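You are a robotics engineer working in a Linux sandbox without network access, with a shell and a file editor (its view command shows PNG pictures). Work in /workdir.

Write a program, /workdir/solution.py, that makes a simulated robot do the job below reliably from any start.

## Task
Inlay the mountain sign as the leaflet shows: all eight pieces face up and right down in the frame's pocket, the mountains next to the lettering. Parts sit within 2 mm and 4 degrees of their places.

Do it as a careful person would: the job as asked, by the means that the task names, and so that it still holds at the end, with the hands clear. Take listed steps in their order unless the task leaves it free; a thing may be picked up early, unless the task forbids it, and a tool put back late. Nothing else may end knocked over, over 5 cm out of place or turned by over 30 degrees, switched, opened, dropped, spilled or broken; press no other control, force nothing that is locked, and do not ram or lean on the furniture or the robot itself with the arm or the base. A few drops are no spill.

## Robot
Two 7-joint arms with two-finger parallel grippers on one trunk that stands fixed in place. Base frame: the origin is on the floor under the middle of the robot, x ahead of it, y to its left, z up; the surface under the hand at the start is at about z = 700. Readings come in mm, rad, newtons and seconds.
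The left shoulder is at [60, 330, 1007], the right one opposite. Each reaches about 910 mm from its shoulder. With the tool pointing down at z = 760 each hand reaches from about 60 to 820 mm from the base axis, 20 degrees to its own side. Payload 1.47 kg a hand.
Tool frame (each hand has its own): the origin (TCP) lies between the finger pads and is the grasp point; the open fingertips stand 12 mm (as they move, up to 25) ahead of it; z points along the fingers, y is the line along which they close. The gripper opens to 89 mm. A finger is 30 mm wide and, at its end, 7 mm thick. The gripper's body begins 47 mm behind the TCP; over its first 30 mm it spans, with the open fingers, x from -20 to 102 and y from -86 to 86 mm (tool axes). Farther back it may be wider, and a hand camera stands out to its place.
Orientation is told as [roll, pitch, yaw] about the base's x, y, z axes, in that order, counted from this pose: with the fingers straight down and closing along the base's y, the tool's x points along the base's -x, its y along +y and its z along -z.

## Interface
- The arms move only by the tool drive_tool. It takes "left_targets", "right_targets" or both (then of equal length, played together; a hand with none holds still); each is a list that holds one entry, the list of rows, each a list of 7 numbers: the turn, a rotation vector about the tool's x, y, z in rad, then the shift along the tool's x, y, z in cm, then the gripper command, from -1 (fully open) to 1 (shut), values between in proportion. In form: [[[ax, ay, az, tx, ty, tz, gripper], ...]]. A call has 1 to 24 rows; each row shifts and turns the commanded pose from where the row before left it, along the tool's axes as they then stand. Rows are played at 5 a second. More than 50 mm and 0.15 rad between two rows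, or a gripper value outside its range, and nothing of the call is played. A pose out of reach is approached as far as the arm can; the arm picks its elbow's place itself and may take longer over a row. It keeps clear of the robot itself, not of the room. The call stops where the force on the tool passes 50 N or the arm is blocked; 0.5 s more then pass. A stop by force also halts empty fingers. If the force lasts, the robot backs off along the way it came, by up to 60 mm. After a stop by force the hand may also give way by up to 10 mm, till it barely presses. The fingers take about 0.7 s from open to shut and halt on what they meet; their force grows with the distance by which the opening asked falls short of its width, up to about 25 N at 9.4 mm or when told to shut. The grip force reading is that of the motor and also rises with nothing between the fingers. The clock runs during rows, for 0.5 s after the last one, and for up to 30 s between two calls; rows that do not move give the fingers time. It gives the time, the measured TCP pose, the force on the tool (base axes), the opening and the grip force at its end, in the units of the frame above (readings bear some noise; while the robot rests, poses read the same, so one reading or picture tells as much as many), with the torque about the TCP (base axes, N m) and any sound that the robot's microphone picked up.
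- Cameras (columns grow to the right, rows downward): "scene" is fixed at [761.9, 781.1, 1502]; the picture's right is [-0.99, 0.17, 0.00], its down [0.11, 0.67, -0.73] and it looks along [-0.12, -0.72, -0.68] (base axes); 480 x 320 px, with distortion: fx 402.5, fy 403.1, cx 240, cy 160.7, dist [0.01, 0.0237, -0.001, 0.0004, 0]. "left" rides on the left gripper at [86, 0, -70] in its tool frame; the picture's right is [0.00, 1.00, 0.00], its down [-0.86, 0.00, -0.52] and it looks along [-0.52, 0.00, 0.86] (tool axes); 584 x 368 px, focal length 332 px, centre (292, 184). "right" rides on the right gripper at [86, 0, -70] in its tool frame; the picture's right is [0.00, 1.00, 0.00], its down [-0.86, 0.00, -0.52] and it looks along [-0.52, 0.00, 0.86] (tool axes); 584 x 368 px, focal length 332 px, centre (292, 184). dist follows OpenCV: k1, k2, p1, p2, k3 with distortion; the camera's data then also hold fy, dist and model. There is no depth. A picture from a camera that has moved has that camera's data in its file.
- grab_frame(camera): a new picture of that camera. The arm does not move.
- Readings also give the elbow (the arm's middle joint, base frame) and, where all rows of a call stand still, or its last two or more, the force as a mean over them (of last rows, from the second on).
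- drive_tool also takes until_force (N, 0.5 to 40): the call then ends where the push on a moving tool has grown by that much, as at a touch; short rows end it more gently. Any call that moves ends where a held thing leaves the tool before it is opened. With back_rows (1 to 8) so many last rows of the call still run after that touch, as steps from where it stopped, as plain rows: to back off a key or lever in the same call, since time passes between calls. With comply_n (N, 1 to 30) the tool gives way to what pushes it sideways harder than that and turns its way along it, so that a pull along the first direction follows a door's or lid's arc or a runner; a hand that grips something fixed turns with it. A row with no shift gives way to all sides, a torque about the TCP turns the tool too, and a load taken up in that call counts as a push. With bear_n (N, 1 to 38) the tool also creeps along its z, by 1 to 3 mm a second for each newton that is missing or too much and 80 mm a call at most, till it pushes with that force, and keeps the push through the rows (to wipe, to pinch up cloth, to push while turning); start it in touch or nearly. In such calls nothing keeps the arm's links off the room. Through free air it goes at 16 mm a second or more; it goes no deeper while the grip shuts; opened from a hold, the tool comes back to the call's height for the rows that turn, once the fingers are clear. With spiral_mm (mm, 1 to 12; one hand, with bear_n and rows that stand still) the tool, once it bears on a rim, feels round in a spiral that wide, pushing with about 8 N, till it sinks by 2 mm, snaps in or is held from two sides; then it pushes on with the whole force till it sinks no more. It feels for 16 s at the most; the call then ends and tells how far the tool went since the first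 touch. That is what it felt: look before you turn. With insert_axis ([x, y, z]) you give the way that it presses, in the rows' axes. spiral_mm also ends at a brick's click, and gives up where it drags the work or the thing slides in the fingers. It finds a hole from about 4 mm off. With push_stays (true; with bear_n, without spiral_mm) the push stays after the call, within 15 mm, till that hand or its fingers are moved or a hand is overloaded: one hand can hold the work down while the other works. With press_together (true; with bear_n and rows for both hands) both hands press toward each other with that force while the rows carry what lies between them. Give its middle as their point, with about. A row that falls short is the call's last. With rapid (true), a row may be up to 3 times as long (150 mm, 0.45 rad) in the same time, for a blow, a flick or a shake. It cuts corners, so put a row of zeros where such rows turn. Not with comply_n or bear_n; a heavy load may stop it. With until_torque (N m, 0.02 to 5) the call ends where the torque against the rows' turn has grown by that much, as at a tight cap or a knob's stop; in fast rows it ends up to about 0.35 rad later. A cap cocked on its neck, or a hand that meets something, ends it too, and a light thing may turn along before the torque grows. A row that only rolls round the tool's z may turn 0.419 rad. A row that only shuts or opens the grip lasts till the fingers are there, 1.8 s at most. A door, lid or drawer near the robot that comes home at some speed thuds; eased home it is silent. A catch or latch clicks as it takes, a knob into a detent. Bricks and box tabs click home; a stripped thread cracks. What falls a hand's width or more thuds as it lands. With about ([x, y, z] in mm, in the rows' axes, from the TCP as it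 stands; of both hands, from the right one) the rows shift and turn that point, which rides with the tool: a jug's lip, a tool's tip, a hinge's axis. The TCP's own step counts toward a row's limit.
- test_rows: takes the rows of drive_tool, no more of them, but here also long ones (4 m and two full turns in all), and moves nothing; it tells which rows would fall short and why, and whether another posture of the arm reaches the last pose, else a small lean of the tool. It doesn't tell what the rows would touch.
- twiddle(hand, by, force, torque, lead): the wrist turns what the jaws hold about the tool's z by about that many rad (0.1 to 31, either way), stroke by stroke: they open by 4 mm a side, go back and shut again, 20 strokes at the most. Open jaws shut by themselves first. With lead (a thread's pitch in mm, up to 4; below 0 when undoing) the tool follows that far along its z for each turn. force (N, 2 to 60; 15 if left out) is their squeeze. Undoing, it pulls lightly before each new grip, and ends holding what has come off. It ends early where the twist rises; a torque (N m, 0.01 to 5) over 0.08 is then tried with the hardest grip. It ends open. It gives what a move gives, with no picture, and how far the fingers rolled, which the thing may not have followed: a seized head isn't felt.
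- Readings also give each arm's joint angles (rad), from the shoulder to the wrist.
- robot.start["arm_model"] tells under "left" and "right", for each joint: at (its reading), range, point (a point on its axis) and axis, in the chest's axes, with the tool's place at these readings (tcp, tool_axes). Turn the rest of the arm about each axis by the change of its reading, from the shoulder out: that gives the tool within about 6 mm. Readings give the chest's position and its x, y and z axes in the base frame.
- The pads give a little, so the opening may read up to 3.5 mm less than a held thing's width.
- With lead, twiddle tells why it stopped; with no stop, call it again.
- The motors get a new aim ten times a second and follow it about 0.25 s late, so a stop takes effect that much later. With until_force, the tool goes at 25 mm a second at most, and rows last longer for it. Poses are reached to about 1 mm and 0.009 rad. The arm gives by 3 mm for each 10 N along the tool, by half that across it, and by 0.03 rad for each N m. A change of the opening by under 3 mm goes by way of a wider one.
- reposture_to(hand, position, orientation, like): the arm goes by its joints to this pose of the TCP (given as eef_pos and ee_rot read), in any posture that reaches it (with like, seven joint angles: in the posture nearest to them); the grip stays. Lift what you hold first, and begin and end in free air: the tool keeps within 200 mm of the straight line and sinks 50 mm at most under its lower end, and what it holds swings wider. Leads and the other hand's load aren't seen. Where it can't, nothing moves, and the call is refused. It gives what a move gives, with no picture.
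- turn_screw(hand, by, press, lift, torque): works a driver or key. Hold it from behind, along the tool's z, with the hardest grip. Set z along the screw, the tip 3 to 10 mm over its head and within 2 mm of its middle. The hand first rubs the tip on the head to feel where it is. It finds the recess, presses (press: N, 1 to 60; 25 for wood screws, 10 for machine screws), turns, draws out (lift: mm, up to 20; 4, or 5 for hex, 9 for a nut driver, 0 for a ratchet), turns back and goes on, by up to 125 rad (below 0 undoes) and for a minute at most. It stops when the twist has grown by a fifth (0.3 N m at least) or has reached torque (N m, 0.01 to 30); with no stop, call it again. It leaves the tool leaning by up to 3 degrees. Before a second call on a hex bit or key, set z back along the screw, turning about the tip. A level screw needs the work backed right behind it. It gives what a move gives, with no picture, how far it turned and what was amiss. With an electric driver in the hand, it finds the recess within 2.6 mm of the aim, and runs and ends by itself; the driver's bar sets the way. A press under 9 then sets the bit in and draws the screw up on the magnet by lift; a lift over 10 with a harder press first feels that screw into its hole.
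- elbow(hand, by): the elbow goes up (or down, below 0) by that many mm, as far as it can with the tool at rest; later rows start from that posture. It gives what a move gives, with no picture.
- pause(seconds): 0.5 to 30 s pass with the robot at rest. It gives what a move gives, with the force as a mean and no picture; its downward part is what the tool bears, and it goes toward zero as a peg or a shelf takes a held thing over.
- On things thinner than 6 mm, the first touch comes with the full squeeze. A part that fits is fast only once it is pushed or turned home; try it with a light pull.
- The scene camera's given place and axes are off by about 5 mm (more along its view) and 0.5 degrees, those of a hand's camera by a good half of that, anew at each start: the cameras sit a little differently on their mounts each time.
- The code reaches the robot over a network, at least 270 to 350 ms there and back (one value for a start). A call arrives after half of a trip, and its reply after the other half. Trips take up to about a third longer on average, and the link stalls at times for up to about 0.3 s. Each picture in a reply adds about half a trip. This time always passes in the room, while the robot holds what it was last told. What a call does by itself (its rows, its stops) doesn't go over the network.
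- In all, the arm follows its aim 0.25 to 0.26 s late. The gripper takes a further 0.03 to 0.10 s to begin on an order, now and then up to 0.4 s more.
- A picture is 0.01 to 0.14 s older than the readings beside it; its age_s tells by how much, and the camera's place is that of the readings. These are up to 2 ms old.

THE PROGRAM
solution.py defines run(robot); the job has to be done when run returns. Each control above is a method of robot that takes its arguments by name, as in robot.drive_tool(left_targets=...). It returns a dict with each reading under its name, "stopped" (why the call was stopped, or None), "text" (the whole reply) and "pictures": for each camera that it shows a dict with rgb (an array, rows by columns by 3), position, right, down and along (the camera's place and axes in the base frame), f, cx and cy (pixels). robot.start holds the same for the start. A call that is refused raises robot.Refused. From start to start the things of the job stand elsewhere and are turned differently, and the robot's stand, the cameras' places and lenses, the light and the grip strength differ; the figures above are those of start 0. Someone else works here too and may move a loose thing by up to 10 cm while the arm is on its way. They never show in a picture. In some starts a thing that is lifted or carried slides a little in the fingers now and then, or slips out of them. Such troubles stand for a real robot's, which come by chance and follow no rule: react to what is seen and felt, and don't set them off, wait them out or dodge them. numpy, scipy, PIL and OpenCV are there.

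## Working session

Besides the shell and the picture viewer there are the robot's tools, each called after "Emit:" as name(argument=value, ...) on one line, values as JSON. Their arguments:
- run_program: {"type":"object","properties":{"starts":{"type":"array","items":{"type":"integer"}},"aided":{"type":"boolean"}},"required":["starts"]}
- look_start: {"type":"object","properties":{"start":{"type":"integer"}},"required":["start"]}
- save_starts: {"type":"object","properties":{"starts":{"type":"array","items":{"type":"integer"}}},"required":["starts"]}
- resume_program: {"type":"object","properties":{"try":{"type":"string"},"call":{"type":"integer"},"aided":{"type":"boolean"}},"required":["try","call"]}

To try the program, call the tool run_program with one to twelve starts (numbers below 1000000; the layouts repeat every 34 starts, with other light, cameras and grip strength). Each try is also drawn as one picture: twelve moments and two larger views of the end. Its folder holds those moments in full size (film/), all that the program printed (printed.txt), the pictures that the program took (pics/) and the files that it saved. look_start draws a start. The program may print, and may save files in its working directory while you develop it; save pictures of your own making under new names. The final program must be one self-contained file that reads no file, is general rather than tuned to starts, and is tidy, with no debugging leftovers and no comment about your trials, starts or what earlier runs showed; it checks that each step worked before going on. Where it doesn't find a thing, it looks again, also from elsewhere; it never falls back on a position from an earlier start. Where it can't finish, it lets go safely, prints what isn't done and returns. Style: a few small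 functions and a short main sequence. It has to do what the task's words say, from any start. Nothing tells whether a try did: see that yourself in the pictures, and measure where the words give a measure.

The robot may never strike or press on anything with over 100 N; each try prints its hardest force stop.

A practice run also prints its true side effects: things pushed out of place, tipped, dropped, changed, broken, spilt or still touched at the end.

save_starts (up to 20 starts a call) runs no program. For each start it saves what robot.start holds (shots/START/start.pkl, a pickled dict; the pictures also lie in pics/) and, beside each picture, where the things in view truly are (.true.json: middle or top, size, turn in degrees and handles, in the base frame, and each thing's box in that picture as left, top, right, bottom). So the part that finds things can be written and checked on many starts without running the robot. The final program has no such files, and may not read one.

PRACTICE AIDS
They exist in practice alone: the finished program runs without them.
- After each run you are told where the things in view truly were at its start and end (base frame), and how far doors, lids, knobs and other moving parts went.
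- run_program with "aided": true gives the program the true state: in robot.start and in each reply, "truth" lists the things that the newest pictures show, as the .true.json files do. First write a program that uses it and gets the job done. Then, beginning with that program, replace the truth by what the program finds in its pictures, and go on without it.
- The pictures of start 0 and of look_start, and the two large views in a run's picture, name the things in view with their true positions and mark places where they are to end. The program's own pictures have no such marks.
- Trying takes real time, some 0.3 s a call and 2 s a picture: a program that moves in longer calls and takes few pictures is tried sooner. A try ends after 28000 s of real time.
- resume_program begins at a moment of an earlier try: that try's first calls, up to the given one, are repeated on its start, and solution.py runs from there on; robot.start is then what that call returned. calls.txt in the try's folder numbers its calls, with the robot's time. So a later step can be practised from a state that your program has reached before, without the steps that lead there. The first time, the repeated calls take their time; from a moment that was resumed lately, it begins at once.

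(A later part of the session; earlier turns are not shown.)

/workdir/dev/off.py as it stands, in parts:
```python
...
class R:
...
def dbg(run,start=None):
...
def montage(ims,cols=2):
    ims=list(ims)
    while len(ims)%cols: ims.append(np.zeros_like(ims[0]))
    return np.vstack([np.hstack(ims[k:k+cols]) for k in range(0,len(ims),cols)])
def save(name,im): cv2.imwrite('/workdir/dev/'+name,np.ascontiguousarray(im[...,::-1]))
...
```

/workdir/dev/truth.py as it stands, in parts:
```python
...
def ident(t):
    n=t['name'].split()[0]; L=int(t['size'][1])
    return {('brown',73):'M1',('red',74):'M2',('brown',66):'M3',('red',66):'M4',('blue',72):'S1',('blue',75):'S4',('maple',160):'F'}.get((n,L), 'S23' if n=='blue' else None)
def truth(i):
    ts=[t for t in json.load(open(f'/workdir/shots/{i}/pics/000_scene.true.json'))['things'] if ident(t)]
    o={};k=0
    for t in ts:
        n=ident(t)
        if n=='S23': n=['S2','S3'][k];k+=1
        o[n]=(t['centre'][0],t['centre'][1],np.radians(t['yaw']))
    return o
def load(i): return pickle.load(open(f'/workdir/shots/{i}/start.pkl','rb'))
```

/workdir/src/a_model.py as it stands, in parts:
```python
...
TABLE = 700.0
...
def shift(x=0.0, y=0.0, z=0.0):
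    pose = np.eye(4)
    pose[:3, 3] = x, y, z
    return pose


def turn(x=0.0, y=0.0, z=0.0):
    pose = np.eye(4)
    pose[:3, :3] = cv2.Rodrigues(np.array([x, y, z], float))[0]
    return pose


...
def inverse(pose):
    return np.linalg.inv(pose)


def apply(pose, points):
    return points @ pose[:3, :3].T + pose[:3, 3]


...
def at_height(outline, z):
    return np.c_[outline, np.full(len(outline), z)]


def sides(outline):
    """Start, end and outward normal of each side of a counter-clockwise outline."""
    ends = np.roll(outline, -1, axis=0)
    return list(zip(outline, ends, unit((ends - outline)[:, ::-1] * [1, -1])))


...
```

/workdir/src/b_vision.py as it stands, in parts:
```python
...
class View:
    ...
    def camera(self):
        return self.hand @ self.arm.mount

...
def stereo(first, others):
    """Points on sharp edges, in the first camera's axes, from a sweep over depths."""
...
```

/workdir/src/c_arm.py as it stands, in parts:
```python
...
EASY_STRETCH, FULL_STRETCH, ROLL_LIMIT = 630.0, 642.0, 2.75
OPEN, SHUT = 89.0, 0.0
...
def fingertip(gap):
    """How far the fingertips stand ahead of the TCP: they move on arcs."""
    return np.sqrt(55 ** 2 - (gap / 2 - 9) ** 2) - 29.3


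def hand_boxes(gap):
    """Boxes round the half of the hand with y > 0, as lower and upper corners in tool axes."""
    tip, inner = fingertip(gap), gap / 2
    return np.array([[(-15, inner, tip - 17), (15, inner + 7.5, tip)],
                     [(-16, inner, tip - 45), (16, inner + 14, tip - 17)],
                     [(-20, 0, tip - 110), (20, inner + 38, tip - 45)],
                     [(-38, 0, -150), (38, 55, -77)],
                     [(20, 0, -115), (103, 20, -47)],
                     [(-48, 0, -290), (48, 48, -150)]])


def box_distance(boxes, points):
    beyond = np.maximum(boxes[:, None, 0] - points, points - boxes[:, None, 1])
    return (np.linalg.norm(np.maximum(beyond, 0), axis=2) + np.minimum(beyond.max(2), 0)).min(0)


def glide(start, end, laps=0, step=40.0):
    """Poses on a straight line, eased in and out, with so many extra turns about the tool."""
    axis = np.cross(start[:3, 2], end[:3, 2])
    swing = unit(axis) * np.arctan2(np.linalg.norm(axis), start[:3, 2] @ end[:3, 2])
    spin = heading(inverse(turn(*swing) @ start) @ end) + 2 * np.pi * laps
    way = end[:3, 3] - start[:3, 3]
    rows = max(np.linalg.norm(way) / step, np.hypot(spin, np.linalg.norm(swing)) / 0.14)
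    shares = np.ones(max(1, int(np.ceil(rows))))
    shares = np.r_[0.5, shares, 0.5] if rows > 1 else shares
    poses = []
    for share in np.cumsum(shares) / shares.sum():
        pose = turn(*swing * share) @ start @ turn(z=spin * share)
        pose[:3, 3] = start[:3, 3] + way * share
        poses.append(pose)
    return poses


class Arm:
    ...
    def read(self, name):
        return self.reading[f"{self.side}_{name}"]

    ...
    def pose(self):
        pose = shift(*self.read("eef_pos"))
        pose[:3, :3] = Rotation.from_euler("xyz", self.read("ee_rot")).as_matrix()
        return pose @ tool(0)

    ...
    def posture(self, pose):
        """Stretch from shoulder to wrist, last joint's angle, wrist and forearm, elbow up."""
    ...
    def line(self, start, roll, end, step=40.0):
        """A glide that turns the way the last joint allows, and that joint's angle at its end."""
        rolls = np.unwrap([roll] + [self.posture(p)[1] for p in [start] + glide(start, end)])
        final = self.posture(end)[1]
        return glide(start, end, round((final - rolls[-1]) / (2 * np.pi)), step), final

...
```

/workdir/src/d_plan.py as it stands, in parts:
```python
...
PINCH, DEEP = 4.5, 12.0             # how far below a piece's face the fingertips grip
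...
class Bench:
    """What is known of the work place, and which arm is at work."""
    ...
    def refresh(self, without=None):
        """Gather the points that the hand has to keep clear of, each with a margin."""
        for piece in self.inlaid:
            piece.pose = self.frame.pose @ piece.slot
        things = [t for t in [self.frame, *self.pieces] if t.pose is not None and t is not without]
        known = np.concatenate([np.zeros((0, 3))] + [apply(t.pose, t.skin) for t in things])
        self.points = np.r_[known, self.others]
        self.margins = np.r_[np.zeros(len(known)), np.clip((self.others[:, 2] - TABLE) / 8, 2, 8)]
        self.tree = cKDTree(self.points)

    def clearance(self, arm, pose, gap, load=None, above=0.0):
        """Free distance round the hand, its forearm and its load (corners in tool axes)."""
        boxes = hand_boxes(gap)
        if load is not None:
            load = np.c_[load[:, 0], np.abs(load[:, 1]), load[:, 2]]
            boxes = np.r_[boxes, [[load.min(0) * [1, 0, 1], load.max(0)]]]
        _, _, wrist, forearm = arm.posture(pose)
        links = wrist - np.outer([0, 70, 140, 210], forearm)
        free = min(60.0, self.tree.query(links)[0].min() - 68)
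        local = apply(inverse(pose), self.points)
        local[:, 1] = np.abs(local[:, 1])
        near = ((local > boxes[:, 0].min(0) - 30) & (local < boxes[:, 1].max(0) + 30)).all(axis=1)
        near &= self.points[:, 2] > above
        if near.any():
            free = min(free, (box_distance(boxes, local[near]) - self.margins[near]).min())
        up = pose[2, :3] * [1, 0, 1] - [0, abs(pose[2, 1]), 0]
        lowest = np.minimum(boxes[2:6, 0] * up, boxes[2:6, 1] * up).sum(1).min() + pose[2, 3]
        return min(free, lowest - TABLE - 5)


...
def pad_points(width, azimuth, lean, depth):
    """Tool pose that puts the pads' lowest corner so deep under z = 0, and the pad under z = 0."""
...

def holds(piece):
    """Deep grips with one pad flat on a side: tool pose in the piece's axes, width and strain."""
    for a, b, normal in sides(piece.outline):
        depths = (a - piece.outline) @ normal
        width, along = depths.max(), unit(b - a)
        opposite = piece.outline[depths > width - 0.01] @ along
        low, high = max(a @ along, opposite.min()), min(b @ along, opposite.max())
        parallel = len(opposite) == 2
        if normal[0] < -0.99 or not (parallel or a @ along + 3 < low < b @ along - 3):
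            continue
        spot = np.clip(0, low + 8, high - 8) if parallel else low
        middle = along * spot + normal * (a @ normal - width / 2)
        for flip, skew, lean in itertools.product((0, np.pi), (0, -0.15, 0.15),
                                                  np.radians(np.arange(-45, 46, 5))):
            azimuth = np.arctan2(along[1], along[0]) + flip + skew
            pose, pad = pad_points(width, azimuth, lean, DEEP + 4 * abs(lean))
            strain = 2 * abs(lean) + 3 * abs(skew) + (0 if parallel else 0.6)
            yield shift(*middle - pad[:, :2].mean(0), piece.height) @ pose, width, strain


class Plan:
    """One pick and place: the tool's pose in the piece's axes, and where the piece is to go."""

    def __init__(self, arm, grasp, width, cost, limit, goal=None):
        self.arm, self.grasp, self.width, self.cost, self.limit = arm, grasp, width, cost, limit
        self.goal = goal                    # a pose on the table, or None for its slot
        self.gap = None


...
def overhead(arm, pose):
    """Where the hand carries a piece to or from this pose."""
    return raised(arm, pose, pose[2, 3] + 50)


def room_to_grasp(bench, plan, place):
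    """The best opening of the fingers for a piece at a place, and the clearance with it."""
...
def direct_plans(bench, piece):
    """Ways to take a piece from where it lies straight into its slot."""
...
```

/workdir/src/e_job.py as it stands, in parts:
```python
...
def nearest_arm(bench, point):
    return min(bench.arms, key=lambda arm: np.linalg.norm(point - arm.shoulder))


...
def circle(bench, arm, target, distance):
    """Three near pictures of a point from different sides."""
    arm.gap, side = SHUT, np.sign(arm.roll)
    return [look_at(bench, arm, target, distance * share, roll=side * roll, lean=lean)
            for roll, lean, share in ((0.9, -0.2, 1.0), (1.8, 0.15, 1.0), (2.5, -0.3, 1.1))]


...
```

```bash
cd /workdir && cat > dev/t6.py <<'E'
exec(open('/workdir/dev/off.py').read())
import matplotlib
E
python3 dev/t6.py 2>&1 | tail -1; cat dev/truth.py; cat dev/draw.py; python3 -c "
import json;print(json.dumps(json.load(open('/workdir/shots/0/pics/000_scene.true.json')))[:3000])" 2>/dev/null || ls shots/0 shots/0/pics
```

```text
ModuleNotFoundError: No module named 'matplotlib'
import json,pickle,numpy as np
def ident(t):
    n=t['name'].split()[0]; L=int(t['size'][1])
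    return {('brown',73):'M1',('red',74):'M2',('brown',66):'M3',('red',66):'M4',('blue',72):'S1',('blue',75):'S4',('maple',160):'F'}.get((n,L), 'S23' if n=='blue' else None)
def truth(i):
    ts=[t for t in json.load(open(f'/workdir/shots/{i}/pics/000_scene.true.json'))['things'] if ident(t)]
    o={};k=0
    for t in ts:
        n=ident(t)
        if n=='S23': n=['S2','S3'][k];k+=1
        o[n]=(t['centre'][0],t['centre'][1],np.radians(t['yaw']))
    return o
def load(i): return pickle.load(open(f'/workdir/shots/{i}/start.pkl','rb'))
def maskim(v):
    m=v.masks;o=v.rgb*0.25
    for k,c in (('maple',(200,200,100)),('blue',(0,100,255)),('red',(255,0,0)),('brown',(0,200,0))): o[m[k]>0]=c
    return o.astype(np.uint8)
def overlay(v,items,s=2,base=None):
    im=cv2.resize((v.rgb if base is None else base).astype(np.uint8),None,fx=s,fy=s,interpolation=cv2.INTER_CUBIC)
    for t,p,c in items:
        pts,_,_=edge_points(t,p,v,True)
        for u in v.project(p,pts):
            if v.shows(u[None])[0]: cv2.circle(im,tuple(np.round((u+.5)*s-.5).astype(int)),1,c,-1)
    return im
def matchim(v,t,p,reach=3,s=3,base=None):
    im=cv2.resize(((v.rgb/255)**.7*255 if base is None else base).astype(np.uint8),None,fx=s,fy=s,interpolation=cv2.INTER_CUBIC)
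    P,_,_=edge_points(t,p,v,reach<4)
    for u in v.project(p,P): cv2.circle(im,tuple(np.round((u+.5)*s-.5).astype(int)),2,(0,120,255) if v.shows(u[None],5)[0] else (90,90,90),-1)
    pts,pix,n,N=match_edges(t,p,v,reach)
    r=((pix-v.project(p,pts))*n).sum(1)
    for u,e in zip(pix,r): cv2.circle(im,tuple(np.round((u+.5)*s-.5).astype(int)),2,(0,255,0) if abs(e)<.8 else (255,0,255),-1)
    return im
{"time_s": 0.0, "things": [{"name": "maple sign frame", "centre": [589.0, -118.0, 710.0], "size": [196.0, 160.0, 21.0], "yaw": -121.0, "tilt": 0, "foot_top_z": [700.0, 721.0], "box": [208, 121, 281, 178]}, {"name": "brown mountain piece", "centre": [486.0, -264.0, 712.0], "size": [40.0, 73.0, 24.0], "yaw": 119.0, "tilt": 0, "foot_top_z": [700.0, 724.0], "box": [257, 110, 282, 125]}, {"name": "blue sky piece", "centre": [370.0, -93.0, 709.0], "size": [40.0, 72.0, 18.0], "yaw": -105.0, "tilt": 0, "foot_top_z": [700.0, 718.0], "box": [307, 139, 332, 153]}, {"name": "red mountain piece", "centre": [585.0, 115.0, 712.0], "size": [40.0, 74.0, 24.0], "yaw": -136.0, "tilt": 0, "foot_top_z": [700.0, 724.0], "box": [247, 197, 280, 220]}, {"name": "blue sky piece", "centre": [648.0, 180.0, 709.0], "size": [40.0, 59.0, 18.0], "yaw": -112.0, "tilt": 0, "foot_top_z": [700.0, 718.0], "box": [230, 220, 257, 239]}, {"name": "brown mountain piece", "centre": [425.0, -29.0, 712.0], "size": [40.0, 66.0, 24.0], "yaw": -149.0, "tilt": 0, "foot_top_z": [700.0, 724.0], "box": [299, 150, 321, 174]}, {"name": "blue sky piece", "centre": [654.0, 36.0, 709.0], "size": [40.0, 59.0, 18.0], "yaw": -126.0, "tilt": 0, "foot_top_z": [700.0, 718.0], "box": [219, 178, 238, 198]}, {"name": "red mountain piece", "centre": [782.0, -72.0, 712.0], "size": [40.0, 66.0, 24.0], "yaw": -137.0, "tilt": 0, "foot_top_z": [700.0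, 724.0], "box": [177, 159, 195, 177]}, {"name": "blue sky piece", "centre": [490.0, 20.0, 709.0], "size": [40.0, 75.0, 18.0], "yaw": -143.0, "tilt": 0, "foot_top_z": [700.0, 718.0], "box": [274, 165, 305, 183]}, {"name": "cast cap lifter", "centre": [745.0, 147.0, 711.0], "size": [68.0, 66.0, 23.0], "yaw": -121.0, "tilt": 0, "foot_top_z": [700.0, 723.0], "box": [190, 214, 218, 239]}]}
```

```bash
cd /workdir && cat >> dev/off.py <<'E'
def scatter(P,xr,yr,s=2.5,C=None,polys=()):
    im=np.full((int((yr[1]-yr[0])*s),int((xr[1]-xr[0])*s),3),255,np.uint8)
    px=lambda p:(int((p[0]-xr[0])*s),int((yr[1]-p[1])*s))
    for g in range(-2000,2000,20):
        c=(200,200,200) if g%100==0 else (238,238,238)
        cv2.line(im,px((g,yr[0])),px((g,yr[1])),c); cv2.line(im,px((xr[0],g)),px((xr[1],g)),c)
        if g%100==0: cv2.putText(im,str(g),px((g,yr[0]+2)),0,.4,(0,0,0)); cv2.putText(im,str(g),px((xr[0],g)),0,.4,(0,0,0))
    for k,p in enumerate(P): cv2.circle(im,px(p),1,(0,0,200) if C is None else tuple(map(int,C[k])),-1)
    for poly,c in polys: cv2.polylines(im,[np.array([px(p) for p in poly])],True,c)
    return im
E
cat > dev/t6.py <<'E'
exec(open('/workdir/dev/off.py').read())
ims=[]
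for run in ('009_start0','009_start17'):
    b,V,d=dbg(run)
    a=b.arms[1]
    P=[];C=[]
    for k,c in enumerate([(255,0,0),(0,160,0),(0,0,255),(200,0,200)]):
        s=V[3*k:3*k+3]
        p=apply(s[0].camera,stereo(s[0],s[1:])); P.append(p); C+=[c]*len(p)
        print(s[0].camera[:3,3])
    P=np.concatenate(P);C=np.array(C)
    T=shift(*b.pieces[3].pose[:2,3],700)@turn(z=np.radians(-45))
    L=apply(inverse(T),P); M=apply(inverse(T)@b.pieces[3].pose,b.pieces[3].corners)
    k=(L[:,2]>8)&(np.abs(L[:,0])<160)&(np.abs(L[:,1])<160)
    ims+=[scatter(L[k][:,:2],(-160,120),(-140,150),2,C[k],[(M[:4,:2],(0,0,0))]),scatter(L[k][:,[1,2]],(-140,140),(-5,285),2,C[k]),scatter(L[k][:,[0,2]],(-160,120),(-5,285),2,C[k])]
save('m.png',montage(ims,3))
E
python3 dev/t6.py
```

```text
[ 304.34 -115.17 1062.04]
[ 244.89 -177.41 1061.24]
[ 210.68 -177.83 1115.83]
[ 271.03  -44.24 1116.13]
[ 356.64  -97.22 1062.77]
[ 307.22 -162.56 1064.66]
[ 271.36 -169.16 1114.38]
[ 320.96  -32.83 1114.58]
```

View /workdir/dev/m.png

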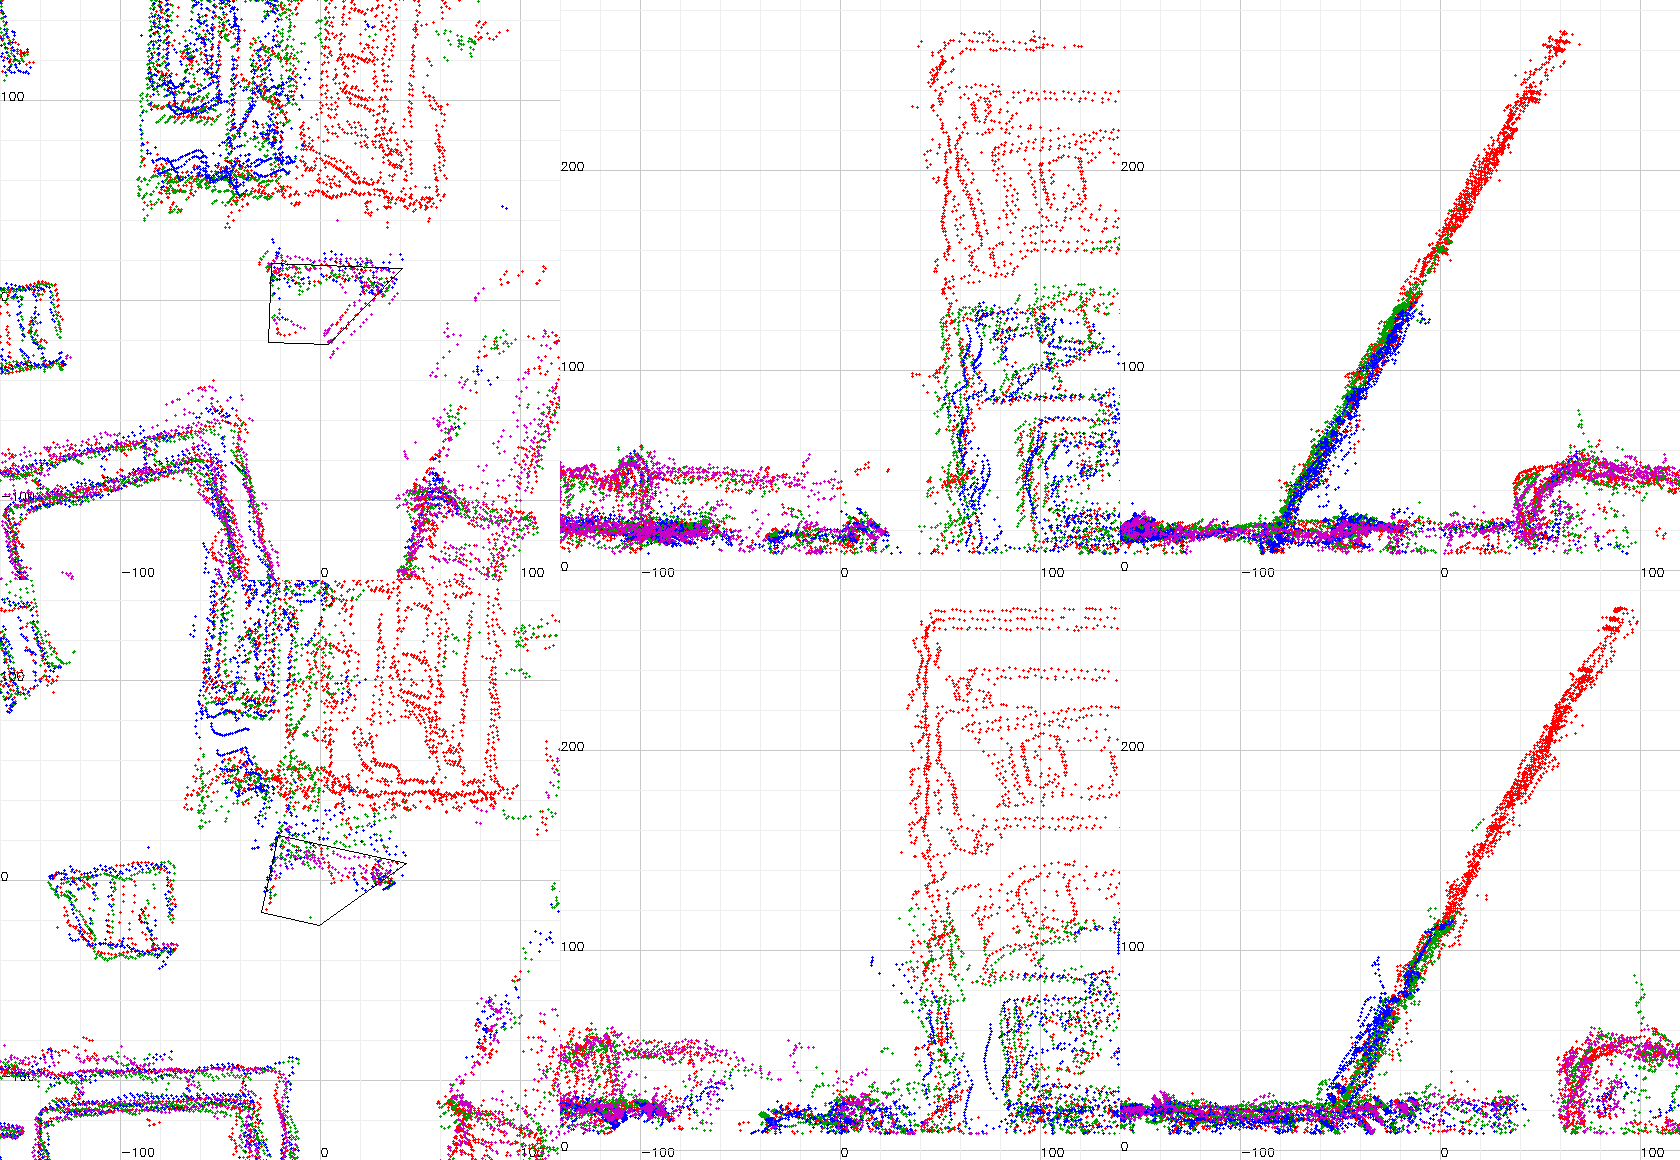

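```bash
cd /workdir && cat > dev/t7.py <<'E'
exec(open('/workdir/dev/off.py').read())
for i in range(24):
    ts={}
    for c in ('scene','left','right'):
        for t in json.load(open(f'/workdir/shots/{i}/pics/000_{c}.true.json'))['things']:
            if not ident(t): ts[(t['name'],tuple(t['centre']))]=t['yaw']
    T=truth(i)
    print(i,ts,'F',np.round(T['F'][:2]),'M4',T['M4'][:2],round(np.degrees(T['M4'][2])))
E
python3 dev/t7.py
```

```text
0 {('cast cap lifter', (745.0, 147.0, 711.0)): -121.0} F [ 589. -118.] M4 (782.0, -72.0) -137
1 {} F [ 629. -247.] M4 (806.0, -189.0) -145
2 {('cast cap lifter', (780.0, 112.0, 711.0)): -121.0, ('cast cap lifter', (872.0, 175.0, 711.0)): -133.0} F [ 618. -158.] M4 (827.0, -121.0) -137
3 {('cast cap lifter', (780.0, 182.0, 711.0)): -121.0} F [ 632. -100.] M4 (794.0, -6.0) -154
4 {} F [643. -97.] M4 (818.0, -40.0) -135
5 {} F [614.  -8.] M4 (835.0, 31.0) -134
6 {('cast cap lifter', (780.0, 112.0, 711.0)): -121.0} F [ 624. -143.] M4 (831.0, -138.0) -153
7 {} F [631. -83.] M4 (777.0, 30.0) -122
8 {('cast cap lifter', (573.0, 581.0, 711.0)): -76.0, ('cast cap lifter', (593.0, 690.0, 711.0)): -88.0} F [636. 285.] M4 (756.0, 453.0) -86
9 {} F [627. -25.] M4 (789.0, 73.0) -104
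10 {('cast cap lifter', (573.0, 631.0, 711.0)): -76.0} F [662. 328.] M4 (763.0, 486.0) -75
11 {} F [ 676. -134.] M4 (814.0, -66.0) -136
12 {('cast cap lifter', (780.0, 112.0, 711.0)): -121.0} F [ 630. -165.] M4 (820.0, -119.0) -104
13 {('cast cap lifter', (816.0, 147.0, 711.0)): -121.0} F [ 666. -126.] M4 (810.0, -15.0) -118
14 {('cast cap lifter', (745.0, 147.0, 711.0)): -121.0} F [ 594. -129.] M4 (731.0, -19.0) -144
15 {('cast cap lifter', (745.0, 147.0, 711.0)): -121.0} F [589. -93.] M4 (734.0, -25.0) -131
16 {} F [ 637. -174.] M4 (798.0, -108.0) -132
17 {('cast cap lifter', (816.0, 147.0, 711.0)): -121.0} F [ 647. -112.] M4 (851.0, -50.0) -146
18 {('cast cap lifter', (816.0, 218.0, 711.0)): -121.0} F [667. -61.] M4 (819.0, 35.0) -109
19 {('cast cap lifter', (745.0, 147.0, 711.0)): -121.0} F [ 588. -105.] M4 (757.0, -60.0) -132
20 {} F [ 620. -132.] M4 (795.0, -69.0) -111
21 {('cast cap lifter', (373.0, 581.0, 711.0)): -76.0, ('leaflet', (559.0, 695.0, 833.0)): -92.0, ('cast cap lifter', (393.0, 690.0, 711.0)): -88.0} F [454. 284.] M4 (480.0, 428.0) -77
22 {} F [654. -32.] M4 (819.0, 45.0) -150
23 {('cast cap lifter', (710.0, 182.0, 711.0)): -121.0} F [574. -90.] M4 (707.0, -13.0) -131
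```

```bash
cd /workdir && grep -l leaflet -r shots runs --include=*.json | head; python3 - <<'E'
import json,glob
for f in glob.glob('/workdir/shots/*/pics/*.true.json'):
    for t in json.load(open(f))['things']:
        if 'leaflet' in t['name']: print(f,t)
E
ls runs/009_start0 runs/009_start0/pics | head -30; cat runs/009_start21/printed.txt | cut -c1-400
```

```text
shots/21/pics/000_scene.true.json
shots/21/pics/000_right.true.json
shots/21/pics/000_left.true.json
/workdir/shots/21/pics/000_scene.true.json {'name': 'leaflet', 'centre': [559.0, 695.0, 833.0], 'size': [420.0, 193.0, 265.0], 'yaw': -92.0, 'tilt': 0, 'foot_top_z': [700.0, 965.0], 'box': [17, 94, 238, 291]}
/workdir/shots/21/pics/000_right.true.json {'name': 'leaflet', 'centre': [559.0, 695.0, 833.0], 'size': [420.0, 193.0, 265.0], 'yaw': -92.0, 'tilt': 0, 'foot_top_z': [700.0, 965.0]}
/workdir/shots/21/pics/000_left.true.json {'name': 'leaflet', 'centre': [559.0, 695.0, 833.0], 'size': [420.0, 193.0, 265.0], 'yaw': -92.0, 'tilt': 0, 'foot_top_z': [700.0, 965.0], 'box': [326, 116, 584, 368]}
runs/009_start0:
calls.txt
dbg.pkl
film
film.png
pics
printed.txt
solution.py

runs/009_start0/pics:
000_left.json
000_left.png
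000_right.json
000_right.png
000_scene.json
000_scene.png
005_right.json
005_right.png
007_right.json
007_right.png
010_right.json
010_right.png
013_right.json
013_right.png
016_right.json
016_right.png
018_right.json
018_right.png
022_right.json
022_right.png
[0 0s] frame [0.82 0.63 0.00 0.00 0.00 0.00 0.00 0.00 0.00]
[2 6s]   at right <300.8 -346.3 1040.4 az -49.8 z -0.00,-0.00> stretch 326 roll -2.34/-2.20
  test: left hand would fall short: row 8, 9 (row 8: the arm would meet the robot's body; short by 21.0 mm and 0.052 rad; no clear posture reaches the last pose from here; it does with the tool turned by [-0.209, 0.14, -0.087] rad about the base axes)
[5 10s]   at left <134.1 472.5 1042.0 az 0.1 z 0.48,0.00> stretch 262 roll -1.63/-2.16
[12 20s]   at left <339.6 386.9 1041.9 az -30.0 z 0.41,-0.24> stretch 272 roll -2.08/-2.11
[26 39s]   at left <112.7 379.3 1056.1 az 0.2 z 0.09,0.00> stretch 291 roll -2.70/-2.13
[31 44s] frame [0.88 0.00 0.00 0.00 0.00 0.00 0.00 0.00]
  test: left hand would fall short: row 3 (row 3: the arm would meet the robot's body; short by 17.0 mm and 0.105 rad; another posture of the arm reaches the last pose)
  test: left hand would fall short: row 3 (row 3: the arm would meet the robot's body; short by 23.0 mm and 0.122 rad; another posture of the arm reaches the last pose)
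  test: left hand would fall short: row 3 (row 3: the arm would meet the robot's body; short by 9.0 mm and 0.052 rad; another posture of the arm reaches the last pose)
  test: left hand would fall short: row 3 (row 3: the arm would meet the robot's body; short by 25.0 mm and 0.122 rad; another posture of the arm reaches the last pose)
  test: left hand would fall short: row 3 (row 3: the arm would meet the robot's body; short by 7.0 mm and 0.052 rad; another posture of the arm reaches the last pose)
  test: left hand would fall short: row 2 (row 2: the arm would meet the robot's body; short by 7.0 mm and 0.035 rad; another posture of the arm reaches the last pose)
Traceback (most recent call last):
  File "solution.py", line 1432, in run
    try: _run(_Proxy(robot))
         ~~~~^^^^^^^^^^^^^^^
  File "solution.py", line 1366, in run
    survey(bench)
    ~~~~~~^^^^^^^
  File "solution.py", line 1161, in survey
    near = calibrate(bench, arm, views)
  File "solution.py", line 1087, in calibrate
    near = circle(bench, arm, apply(frame.pose, np.array([0, 0, RIM])), 240)
  File "solution.py", line 1070, in circle
    return [look_at(bench, arm, target, distance * share, roll=side * roll, lean=lean)
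            ~~~~~~~^^^^^^^^^^^^^^^^^^^^^^^^^^^^^^^^^^^^^^^^^^^^^^^^^^^^^^^^^^^^^^^^^^^
  File "solution.py", line 1042, in look_at
    raise Trouble("no viewpoint")
<run_path>.Trouble: no viewpoint
```

```bash
cd /workdir && cat > dev/t7.py <<'E'
exec(open('/workdir/dev/off.py').read())
for i in range(24):
    s=load(i); p=s['pictures']['scene']
    print(i,np.round(p['position']),np.round(p['along'],2),np.round(s['left_eef_pos']),np.round(s['right_eef_pos']))
E
python3 dev/t7.py; python3 - <<'E'
import pickle,json
s=pickle.load(open('/workdir/shots/0/start.pkl','rb'))
print(json.dumps(s['arm_model'])[:2500])
E
```

```text
0 [ 762.  781. 1502.] [-0.12 -0.72 -0.68] [ 432.  167. 1028.] [ 584. -297.  963.]
1 [-229. -152. 1764.] [ 0.67  0.09 -0.74] [ 452.   96. 1013.] [ 527. -306. 1002.]
2 [-218.   71. 1115.] [ 0.94  0.04 -0.34] [538. 212. 967.] [ 472. -304. 1032.]
3 [ 636.  937. 1348.] [ 0.05 -0.87 -0.5 ] [513. 168. 974.] [ 528. -269.  996.]
4 [ 823.  693. 1636.] [-0.12 -0.6  -0.79] [ 439.  148. 1021.] [ 562. -207.  978.]
5 [-215.  122. 1164.] [ 0.92  0.04 -0.39] [ 413.  209. 1050.] [454. -89. 989.]
6 [ 762.  798. 1444.] [-0.06 -0.79 -0.61] [501. 118. 979.] [ 428. -175. 1032.]
7 [ 647.  814. 1570.] [ 0.02 -0.71 -0.7 ] [ 436.  156. 1019.] [ 438. -149.  992.]
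8 [  74. 1059. 1422.] [ 0.51 -0.62 -0.59] [ 371.  521. 1039.] [ 456.   75. 1036.]
9 [ 773.  761. 1624.] [-0.12 -0.6  -0.79] [ 401.  232. 1038.] [ 440. -142. 1040.]
10 [  52. 1100. 1372.] [ 0.54 -0.64 -0.55] [ 398.  503. 1050.] [454.  90. 988.]
11 [-514. -146. 1188.] [ 0.94  0.17 -0.28] [ 424.  186. 1034.] [ 456. -240.  973.]
12 [-2015.  -292.  1471.] [ 0.97  0.09 -0.23] [ 475.  132. 1004.] [ 428. -263. 1043.]
13 [ 714.  818. 1512.] [ 0.01 -0.76 -0.65] [533. 211. 993.] [ 605. -258.  976.]
14 [ 735.  651. 1618.] [-0.11 -0.59 -0.8 ] [447. 121. 993.] [ 536. -256.  986.]
15 [ 812.  680. 1627.] [-0.11 -0.63 -0.77] [444. 129. 978.] [ 443. -224.  993.]
16 [ 888.  593. 1590.] [-0.2  -0.58 -0.79] [ 443.  135. 1027.] [ 500. -213.  996.]
17 [ 777.  692. 1605.] [ 0.04 -0.65 -0.76] [507. 204. 943.] [ 486. -180.  967.]
18 [-108.  -45. 1248.] [ 0.84  0.2  -0.5 ] [485. 226. 959.] [ 440. -143. 1022.]
19 [ 598.  944. 1359.] [ 0.05 -0.87 -0.49] [477. 217. 987.] [ 535. -308.  990.]
20 [-168. -136. 1195.] [ 0.88  0.18 -0.45] [ 441.  140. 1004.] [ 466. -210. 1012.]
21 [-188. 1055. 1367.] [ 0.64 -0.57 -0.52] [ 393.  424. 1050.] [462.  22. 993.]
22 [  89. -145. 1479.] [ 0.62  0.32 -0.72] [ 463.  266. 1030.] [ 640. -185.  962.]
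23 [ 521.  472. 1712.] [ 0.06 -0.38 -0.92] [ 428.  177. 1028.] [ 579. -226.  954.]
{"left": {"at": [0.89727, -0.27297, -0.4304, 2.12162, -0.11816, 1.27112, -2.62532], "range": [[-3.05433, 3.05433], [-2.02458, 2.05949], [-3.05433, 3.05433], [-0.05236, 3.15905], [-3.05433, 3.05433], [-1.65806, 3.10669], [-3.05433, 3.05433]], "point": [[60.0, 330.0, 0.0], [60.0, 330.0, 0.0], [10.7, 391.7, 282.2], [56.5, 369.5, 295.0], [365.4, 204.8, 267.4], [365.4, 204.8, 267.4], [431.5, 167.3, 170.4]], "axis": [[0.0, 0.0, -1.0], [0.7816, 0.6238, 0.0], [0.1682, -0.2107, -0.963], [0.4597, 0.8809, -0.1125], [-0.831, 0.4714, 0.2953], [0.4934, 0.8698, 0.0001], [0.0, -0.0001, 1.0]], "slides": [false, false, false, false, false, false, false], "tcp": [431.5, 167.3, 20.6], "tool_axes": [[-1.0, -0.0002, 0.0], [-0.0002, 1.0, 0.0001], [0.0, 0.0001, -1.0]]}, "right": {"at": [-1.03568, 0.53267, 1.32854, 1.7949, -0.54507, 1.25524, -2.70002], "range": [[-3.05433, 3.05433], [-2.02458, 2.05949], [-3.05433, 3.05433], [-0.05236, 3.15905], [-3.05433, 3.05433], [-1.65806, 3.10669], [-3.05433, 3.05433]], "point": [[60.0, -330.0, 0.0], [60.0, -330.0, 0.0], [135.9, -458.0, 252.4], [185.2, -441.3, 246.0], [515.4, -329.7, 202.8], [515.4, -329.7, 202.8], [584.1, -297.2, 105.8]], "axis": [[0.0, 0.0, 1.0], [0.8602, 0.5099, 0.0], [0.2589, -0.4368, 0.8615], [-0.2201, 0.8418, 0.493], [0.8594, 0.4064, -0.3102], [-0.4275, 0.904, 0.0001], [0.0001, 0.0001, -1.0]], "slides": [false, false, false, false, false, false, false], "tcp": [584.1, -297.2, -44.0], "tool_axes": [[-1.0, -0.0001, -0.0001], [-0.0001, 1.0, 0.0001], [0.0001, 0.0001, -1.0]]}}
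```

```bash
cd /workdir && ls runs/009_start17/film; python3 - <<'E'
from PIL import Image
import glob
f=sorted(glob.glob('/workdir/runs/009_start17/film/*'))
print([Image.open(x).size for x in f])
E
```

```text
00_0s.png
01_23s.png
02_40s.png
03_67s.png
04_95s.png
05_126s.png
06_150s.png
07_197s.png
08_234s.png
09_291s.png
10_344s.png
11_412s.png
[(640, 400), (640, 400), (640, 400), (640, 400), (640, 400), (640, 400), (640, 400), (640, 400), (640, 400), (640, 400), (640, 400), (640, 400)]
```

```bash
cd /workdir && cat > dev/world.py <<'E'
# synthetic benches for the known layouts, using the real stereo cloud of start 17
exec(open('/workdir/dev/off.py').read())
NAMES=['M1','M2','M3','M4','S1','S2','S3','S4']
_b17,_V17,_=dbg('009_start17')
_cloud=np.concatenate([apply(_V17[3*k].camera,stereo(_V17[3*k],_V17[3*k+1:3*k+3])) for k in range(4)]) if not glob.glob('/workdir/dev/cloud17.npy') else np.load('/workdir/dev/cloud17.npy')
np.save('/workdir/dev/cloud17.npy',_cloud)
def true_pose(t,x,y,yaw):
    c=(t.outline.min(0)+t.outline.max(0))/2
    return shift(x,y,700)@turn(z=yaw)@shift(*-c)
def stand(i):
    T,T0=truth(i),truth(17)
    if i in (8,10,21):
        l={8:(573,581),10:(573,631),21:(373,581)}[i]
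        return shift(*l)@turn(z=np.pi/4)@shift(-816,-147)
    d=np.mean([np.subtract(T[n][:2],T0[n][:2]) for n in T],axis=0)
    known={0:(745,147),2:(780,112),3:(780,182),6:(780,112),12:(780,112),13:(816,147),14:(745,147),15:(745,147),17:(816,147),18:(816,218),19:(745,147),23:(710,182)}
    if i in known: return shift(known[i][0]-816,known[i][1]-147)
    d=d+[8,-4]
    a,b=np.round((d[0]+d[1])/70.7),np.round((d[0]-d[1])/70.7)
    return shift(35.36*(a+b),35.36*(a-b))
def world(i,gap=20):
    b=Bench(R(i)); T=truth(i)
    b.frame.pose=true_pose(b.frame,*T['F'])
    for n,p in zip(NAMES,b.pieces): p.pose=true_pose(p,*T[n])
    P=_cloud[_cloud[:,2]>710]
    T17=truth(17)
    own=np.concatenate([apply(true_pose(t,*T17[n]),t.skin) for n,t in zip(['F']+NAMES,[b.frame]+b.pieces)])
    P=P[cKDTree(own).query(P)[0]>15]
    P=P[np.unique(np.round(P/5),axis=0,return_index=True)[1]]
    L=shift(849.3,-42.8,700)@turn(z=np.radians(-45))      # leaflet axes: side edge at y=42
    loc=apply(inverse(L),P); board=(loc[:,1]>10)&(loc[:,0]>-75)&(loc[:,0]<115)&((loc[:,2]>60)|(loc[:,1]>30))
    S=stand(i); m=apply(inverse(S@L)@b.pieces[3].pose,b.pieces[3].corners)
    natural=42-m[:,1].max()
    loc[board,1]+=gap-natural if gap is not None and (natural<gap or gap<0) else 0
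    b.natural=natural; b.m4=m.mean(0); b.L=S@L
    b.others=apply(S@L,loc)
    b.ground=[t.pose[:2,3] for t in [b.frame,*b.pieces]]
    for a in b.arms: a.calibrated=True
    b.active=nearest_arm(b,b.frame.pose[:3,3])
    b.refresh()
    return b
E
cat > dev/t7.py <<'E'
exec(open('/workdir/dev/world.py').read())
for i in range(24):
    b=world(i)
    T=truth(i);T0=truth(17)
    print(i,round(b.natural),b.m4[:2],stand(i)[:2,3],np.mean([np.subtract(T[n][:2],T0[n][:2]) for n in T],axis=0))
E
python3 dev/t7.py
```

```text
0 39 [ 14.34 -17.72] [-71.   0.] [-70.44   6.67]
1 51 [ 13.96 -32.43] [ -35.36 -106.08] [-38.78 -93.89]
2 42 [ 31.31 -20.55] [-36. -35.] [-26.67 -24.89]
3 25 [-23.37  -9.47] [-36.  35.] [-31.33  33.78]
4 42 [ 16.96 -20.15] [-35.36  35.36] [-39.67  48.  ]
5 30 [28.79 -8.09] [-35.36 106.08] [-35.67 108.22]
6 43 [ 46.59 -27.29] [-36. -35.] [-24.67 -23.  ]
7 15 [-61.3   -1.66] [-35.36  35.36] [-35.78  45.67]
8 37 [ 16.33 -17.96] [ 99.95 -99.94] [-63.11 364.  ]
9 19 [-32.16 -15.36] [-35.36 106.08] [-41.44 130.56]
10 49 [ 23.62 -36.65] [ 99.95 -49.94] [-46.89 407.22]
11 63 [-17.49 -41.21] [0. 0.] [7.56 0.22]
12 33 [ 26.21 -29.  ] [-36. -35.] [-19.78 -23.89]
13 22 [-55.99 -10.74] [0. 0.] [-22.22  18.  ]
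14 34 [-59.1  -15.22] [-71.   0.] [-72.11   8.78]
15 39 [-52.82 -19.36] [-71.   0.] [-62.78  20.11]
16 53 [  0.91 -32.84] [-35.36 -35.36] [-33.67 -32.33]
17 20 [-2.48 -2.18] [0. 0.] [0. 0.]
18 26 [-34.26 -20.53] [ 0. 71.] [ 4.67 89.44]
19 48 [-11.82 -27.69] [-71.   0.] [-66.78   7.56]
20 17 [-28.03 -10.55] [-35.36 -35.36] [-31. -13.]
21 58 [-59.46 -44.35] [-100.05  -99.94] [-279.    352.11]
22 24 [-42.13  -7.04] [ 0.   70.72] [-1.   99.78]
23 49 [-30.9  -29.97] [-106.   35.] [-94.44  45.33]
```

```bash
cd /workdir && python3 - <<'E'
import re
p='src/c_arm.py'; s=open(p).read()
a=s.index('def hand_boxes(gap):'); b=s.index('def glide(')
s=s[:a]+'''def hand_boxes(gap):
    """Boxes round the hand and its finger at y > 0, as lower and upper corners in tool axes."""
    tip, inner = fingertip(gap), gap / 2
    return np.array([[(-15, inner, tip - 17), (15, inner + 7.5, tip)],
                     [(-16, inner, tip - 45), (16, inner + 14, tip - 17)],
                     [(-20, 0, tip - 110), (20, inner + 38, tip - 45)],
                     [(20, -20, -115), (103, 20, -47)],
                     [(-38, -55, -150), (38, 55, -77)],
                     [(-48, -48, -290), (48, 48, -150)]])


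def box_distance(boxes, points):
    """Distances to the nearest box. The last two, the gripper's body and the wrist, are round."""
    radii = np.r_[np.zeros(len(boxes) - 2), 25, 48][:, None]
    beyond = np.maximum(boxes[:, None, 0] - points, points - boxes[:, None, 1])
    flat = beyond[..., :2] + radii[..., None]
    across = np.linalg.norm(np.maximum(flat, 0), axis=2) + np.minimum(flat.max(2), 0) - radii
    outside = np.hypot(np.maximum(across, 0), np.maximum(beyond[..., 2], 0))
    return (outside + np.minimum(np.maximum(across, beyond[..., 2]), 0)).min(0)


'''+s[b:]
open(p,'w').write(s)
p='src/d_plan.py'; s=open(p).read()
s=s.replace('''        boxes = hand_boxes(gap)
        if load is not None:
            load = np.c_[load[:, 0], np.abs(load[:, 1]), load[:, 2]]
            boxes = np.r_[boxes, [[load.min(0) * [1, 0, 1], load.max(0)]]]
''','''        boxes = hand_boxes(gap)
        up = pose[2, :3] * [1, 0, 1] - [0, abs(pose[2, 1]), 0]
        lowest = np.minimum(boxes[2:, 0] * up, boxes[2:, 1] * up).sum(1).min() + pose[2, 3]
        if load is not None:
            load = np.c_[load[:, 0], np.abs(load[:, 1]), load[:, 2]]
            boxes = np.r_[[[load.min(0) * [1, -1, 1], load.max(0)]], boxes]
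''')
s=s.replace('''        up = pose[2, :3] * [1, 0, 1] - [0, abs(pose[2, 1]), 0]
        lowest = np.minimum(boxes[2:6, 0] * up, boxes[2:6, 1] * up).sum(1).min() + pose[2, 3]
        return min(free, lowest - TABLE - 5)''','''        return min(free, lowest - TABLE - 5)''')
s=s.replace("np.clip((self.others[:, 2] - TABLE) / 8, 2, 8)","np.clip((self.others[:, 2] - TABLE) / 30, 0, 3)")
a=s.index('def holds(piece):'); b=s.index('class Plan:')
s=s[:a]+'''def holds(piece):
    """Deep grips on sides or corners that face each other: pose in its axes, width and strain."""
    square = [np.arctan2(*(b - a)[::-1]) % np.pi for a, b, _ in sides(piece.outline)]
    for azimuth in np.unique(np.round(np.r_[square, np.arange(24) * np.pi / 24], 5)):
        along, across = apply(turn(z=-azimuth), at_height(piece.outline, 0)).T[:2]
        width = np.ptp(across)
        one, other = along[across < across.min() + 0.01], along[across > across.max() - 0.01]
        low, high = max(one.min(), other.min()), min(one.max(), other.max())
        if low - high > 0.25 * width or width > OPEN - 9:
            continue
        spot = np.clip(0, low + 8, high - 8) if high - low > 16 else (low + high) / 2
        middle = apply(turn(z=azimuth), np.array([spot, across.min() + width / 2, piece.height]))
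        strain = 0.4 * (4 - len(one) - len(other)) + 4 * max(0, low - high) / width
        for flip, lean in itertools.product((0, np.pi), np.radians(np.arange(-45, 46, 5))):
            pose, pad = pad_points(width, azimuth + flip, lean, DEEP + 4 * abs(lean))
            yield shift(*middle - [*pad[:, :2].mean(0), 0]) @ pose, width, strain + 2 * abs(lean)


'''+s[b:]
open(p,'w').write(s)
E
cat > dev/t5.py <<'E'
exec(open('/workdir/dev/world.py').read())
for i in (0,17,3,5,7,9,12,13,18,20,22,8,10,21):
    b=world(i)
    for p in b.pieces[:3]: p.inlaid=True
    piece=b.pieces[3]
    b.refresh(without=piece)
    t=time.time()
    print(i,'direct',len(direct_plans(b,piece)))
    res=[]
    for arm,(grasp,width,strain) in itertools.product(b.arms,list(holds(piece))):
        plan=Plan(arm,grasp,width,strain,FULL_STRETCH)
        free,gap=room_to_grasp(b,plan,piece.pose)
        if free>-8:
            pose=piece.pose@grasp
            res.append((free,arm.side,width,strain,gap,np.degrees(np.arctan2(-pose[1,0],-pose[0,0])),pose[:3,2],arm.posture(pose)[:2],[b.clearance(arm,pose@shift(z=-k),gap) for k in (0,30,60)],b.clearance(arm,overhead(arm,pose),width,apply(inverse(grasp),piece.corners))))
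    for r in sorted(res,key=lambda r:-r[0]+r[3])[:4]: print('  ',*[np.round(x,2) if not isinstance(x,str) else x for x in r])
E
python3 dev/t5.py
```

```text
0 direct 0
   8.0 right 65.51 1.1 83.51 43.0 [ 0.25  0.23 -0.94] [637.14   2.59] [ 9.37 13.03 16.68] 6.77
   8.0 right 65.51 1.27 83.51 43.0 [ 0.31  0.29 -0.91] [623.11   2.49] [12.2  17.88 20.58] 6.52
   8.0 right 65.51 1.45 83.51 43.0 [ 0.37  0.34 -0.87] [611.66   2.35] [ 9.15 21.71 24.27] 5.7
   8.0 left 49.63 2.41 67.63 170.5 [ 0.7  -0.12 -0.71] [603.13  -0.94] [ 8.84 14.63 18.16] -13.96
17 direct 0
   1.43 right 48.7 1.97 55.7 172.01 [ 0.7  -0.1  -0.71] [640.22   1.15] [ 1.43  9.76 16.08] -14.03
   1.71 right 49.13 2.94 56.13 169.0 [ 0.69 -0.13 -0.71] [640.28   1.23] [ 1.71  9.71 18.41] -14.9
3 direct 0
   8.0 right 76.59 2.46 94.59 -124.0 [ 0.4   0.59 -0.71] [616.9  -1.4] [12.11 23.7  36.33] -8.79
   8.0 right 76.14 2.81 94.14 -116.5 [ 0.32  0.63 -0.71] [627.04  -1.5 ] [11.63 21.57 32.8 ] -5.49
   8.0 right 75.72 2.98 93.72 -131.5 [ 0.47  0.53 -0.71] [607.47  -1.2 ] [11.35 23.08 32.87] -9.3
   8.0 right 74.4 3.35 92.4 -109.0 [ 0.23  0.67 -0.71] [638.89  -1.54] [11.85 24.9  34.8 ] -1.99
5 direct 0
   4.41 left 49.13 2.94 67.13 -179.0 [ 0.71  0.01 -0.71] [610.45  -1.06] [ 4.41  7.42 13.65] -6.76
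   3.37 left 48.7 1.97 66.7 -175.99 [ 0.71  0.05 -0.71] [617.81  -1.16] [ 3.37  5.65 12.72] -7.4
   0.87 left 49.13 2.77 67.13 -179.0 [ 0.64  0.01 -0.77] [618.03  -0.96] [0.87 1.6  8.72] -8.56
   -0.56 left 48.7 1.8 66.7 -175.99 [ 0.64  0.04 -0.77] [624.7   -1.03] [-0.56 -0.27  8.28] -9.26
7 direct 0
   8.0 left 48.7 0.92 66.7 16.01 [ 0.25  0.07 -0.97] [639.7    2.32] [11.93 26.48 33.64] -5.16
   8.0 left 48.7 1.1 66.7 16.01 [ 0.33  0.09 -0.94] [626.37   2.22] [ 9.79 25.14 37.55] -6.49
   8.0 left 48.7 1.27 66.7 -163.99 [ 0.41  0.12 -0.91] [614.98  -1.05] [ 8.97 23.59 41.37] -4.66
   8.0 right 48.7 1.27 66.7 -163.99 [ 0.41  0.12 -0.91] [628.25   0.34] [ 8.97 23.59 41.37] -4.66
9 direct 0
   8.0 left 49.63 1.37 67.63 23.5 [ 0.24  0.1  -0.97] [635.19   2.22] [18.   25.25 41.58] -5.54
   8.0 left 49.63 1.54 67.63 23.5 [ 0.31  0.14 -0.94] [623.05   2.11] [ 9.64 27.52 45.02] -9.48
   8.0 left 49.27 1.81 67.27 16.0 [ 0.25  0.07 -0.97] [629.77   2.36] [13.67 26.2  37.88] -7.57
   8.0 left 49.13 1.89 67.13 31.0 [ 0.22  0.13 -0.97] [641.35   2.08] [13.05 20.93 44.87] -5.9
12 direct 0
   8.0 right 48.7 1.1 66.7 34.01 [ 0.28  0.19 -0.94] [626.16   2.69] [10.57 23.8  38.37] 1.93
   7.93 right 48.7 1.27 66.7 34.01 [ 0.35  0.24 -0.91] [611.33   2.6 ] [ 7.93 23.26 36.56] -0.1
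   8.0 right 49.13 2.24 67.13 31.0 [ 0.36  0.22 -0.91] [605.34   2.67] [10.41 24.46 39.22] -1.04
   8.0 right 49.27 2.33 67.27 -164.0 [ 0.48  0.14 -0.87] [587.7    0.01] [ 8.76 15.01 34.51] 0.66
13 direct 0
   8.0 right 48.7 1.27 66.7 -159.99 [ 0.4   0.14 -0.91] [635.16   0.11] [ 9.03 28.81 43.22] -4.29
   8.0 right 48.7 1.45 66.7 -159.99 [ 0.47  0.17 -0.87] [621.32   0.14] [12.79 36.21 46.86] -2.46
   8.0 right 48.7 1.62 66.7 -159.99 [ 0.54  0.2  -0.82] [609.49   0.18] [19.23 35.89 49.87] -0.63
   8.0 right 49.63 1.89 67.63 -170.5 [ 0.49  0.08 -0.87] [620.53   0.5 ] [11.85 36.21 50.14] -3.7
18 direct 0
   8.0 left 39.7 1.05 57.7 161.0 [ 0.47 -0.16 -0.87] [616.73  -0.08] [ 8.9  20.   28.35] 2.25
   8.0 right 48.7 1.62 66.7 -150.99 [ 0.5   0.28 -0.82] [636.02  -0.1 ] [12.51 24.78 41.18] 0.71
   8.0 left 49.63 1.89 67.63 -161.5 [ 0.47  0.16 -0.87] [638.37  -1.1 ] [ 9.29 22.26 46.91] -5.25
   8.0 left 48.7 1.97 66.7 -150.99 [ 0.62  0.34 -0.71] [639.34  -1.58] [11.09 21.32 32.83] 3.58
20 direct 0
   8.0 right 49.13 2.94 67.13 -156.0 [ 0.65  0.29 -0.71] [553.48  -0.14] [ 8.19 30.64 35.5 ] -4.61
   4.67 right 39.7 0.87 51.7 -21.0 [ 0.39 -0.15 -0.91] [625.49  -2.07] [ 4.67 13.18 15.72] -6.41
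   4.48 right 39.7 0.7 51.7 -21.0 [ 0.32 -0.12 -0.94] [636.57  -2.19] [ 4.48  7.83 11.28] -6.82
   4.66 right 39.7 1.05 51.7 -21.0 [ 0.47 -0.18 -0.87] [616.48  -1.93] [ 4.66 13.69 19.72] -6.28
22 direct 0
   -3.53 left 39.7 1.22 57.7 -60.0 [ 0.29 -0.5  -0.82] [635.14  -1.92] [-3.53  0.54 16.77] -6.93
   -3.53 left 39.7 1.22 57.7 120.0 [ 0.29 -0.5  -0.82] [635.14   1.22] [-3.53  0.54 16.77] -6.93
   -4.12 left 48.7 1.45 60.7 168.01 [ 0.49 -0.1  -0.87] [617.06  -0.29] [-4.12 15.36 37.35] -13.43
   -3.68 left 49.63 1.89 67.63 157.5 [ 0.46 -0.19 -0.87] [611.34   0.11] [-3.68 16.52 39.33] -12.66
8 direct 0
   8.0 left 65.51 0.92 83.51 94.0 [-0.02  0.26 -0.97] [629.17   1.48] [ 9.85 12.3  16.44] 6.62
   7.63 left 75.72 1.59 93.72 116.5 [-0.04  0.08 -1.  ] [638.24   1.22] [ 7.63 12.64 12.64] 8.4
   8.0 left 64.95 2.2 82.95 86.5 [ 0.03  0.42 -0.91] [617.43   1.43] [11.71 15.98 18.96] 4.23
   8.0 left 49.63 2.24 67.63 -138.5 [ 0.48  0.43 -0.77] [518.66  -1.62] [ 9.41 13.51 18.3 ] -12.72
10 direct 0
   8.0 left 48.7 0.75 66.7 63.01 [ 0.08  0.15 -0.98] [603.3    2.11] [ 9.19  9.97 23.89] 5.95
   8.0 left 48.7 0.92 66.7 63.01 [ 0.12  0.23 -0.97] [592.04   2.01] [11.51 15.96 28.19] 4.01
   8.0 left 48.7 1.1 66.7 63.01 [ 0.16  0.3  -0.94] [582.53   1.88] [10.09 21.08 32.81] 2.06
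   8.0 left 48.7 1.45 66.7 -116.99 [ 0.23  0.45 -0.87] [569.15  -1.54] [10.4  14.25 36.43] -0.54
21 direct 7
   8.0 left 48.7 0.4 66.7 61.01 [ 0.  0. -1.] [341.59   2.31] [12.62 27.56 50.17] 23.79
   8.0 left 48.7 0.57 66.7 61.01 [-0.04 -0.08 -1.  ] [357.32   2.45] [12.18 30.19 42.51] 20.46
   8.0 left 48.7 0.57 66.7 61.01 [ 0.04  0.08 -1.  ] [328.26   2.12] [12.88 26.43 58.66] 22.23
   8.0 left 48.7 0.75 66.7 61.01 [-0.08 -0.15 -0.98] [374.25   2.54] [11.42 29.96 34.83] 19.79
```

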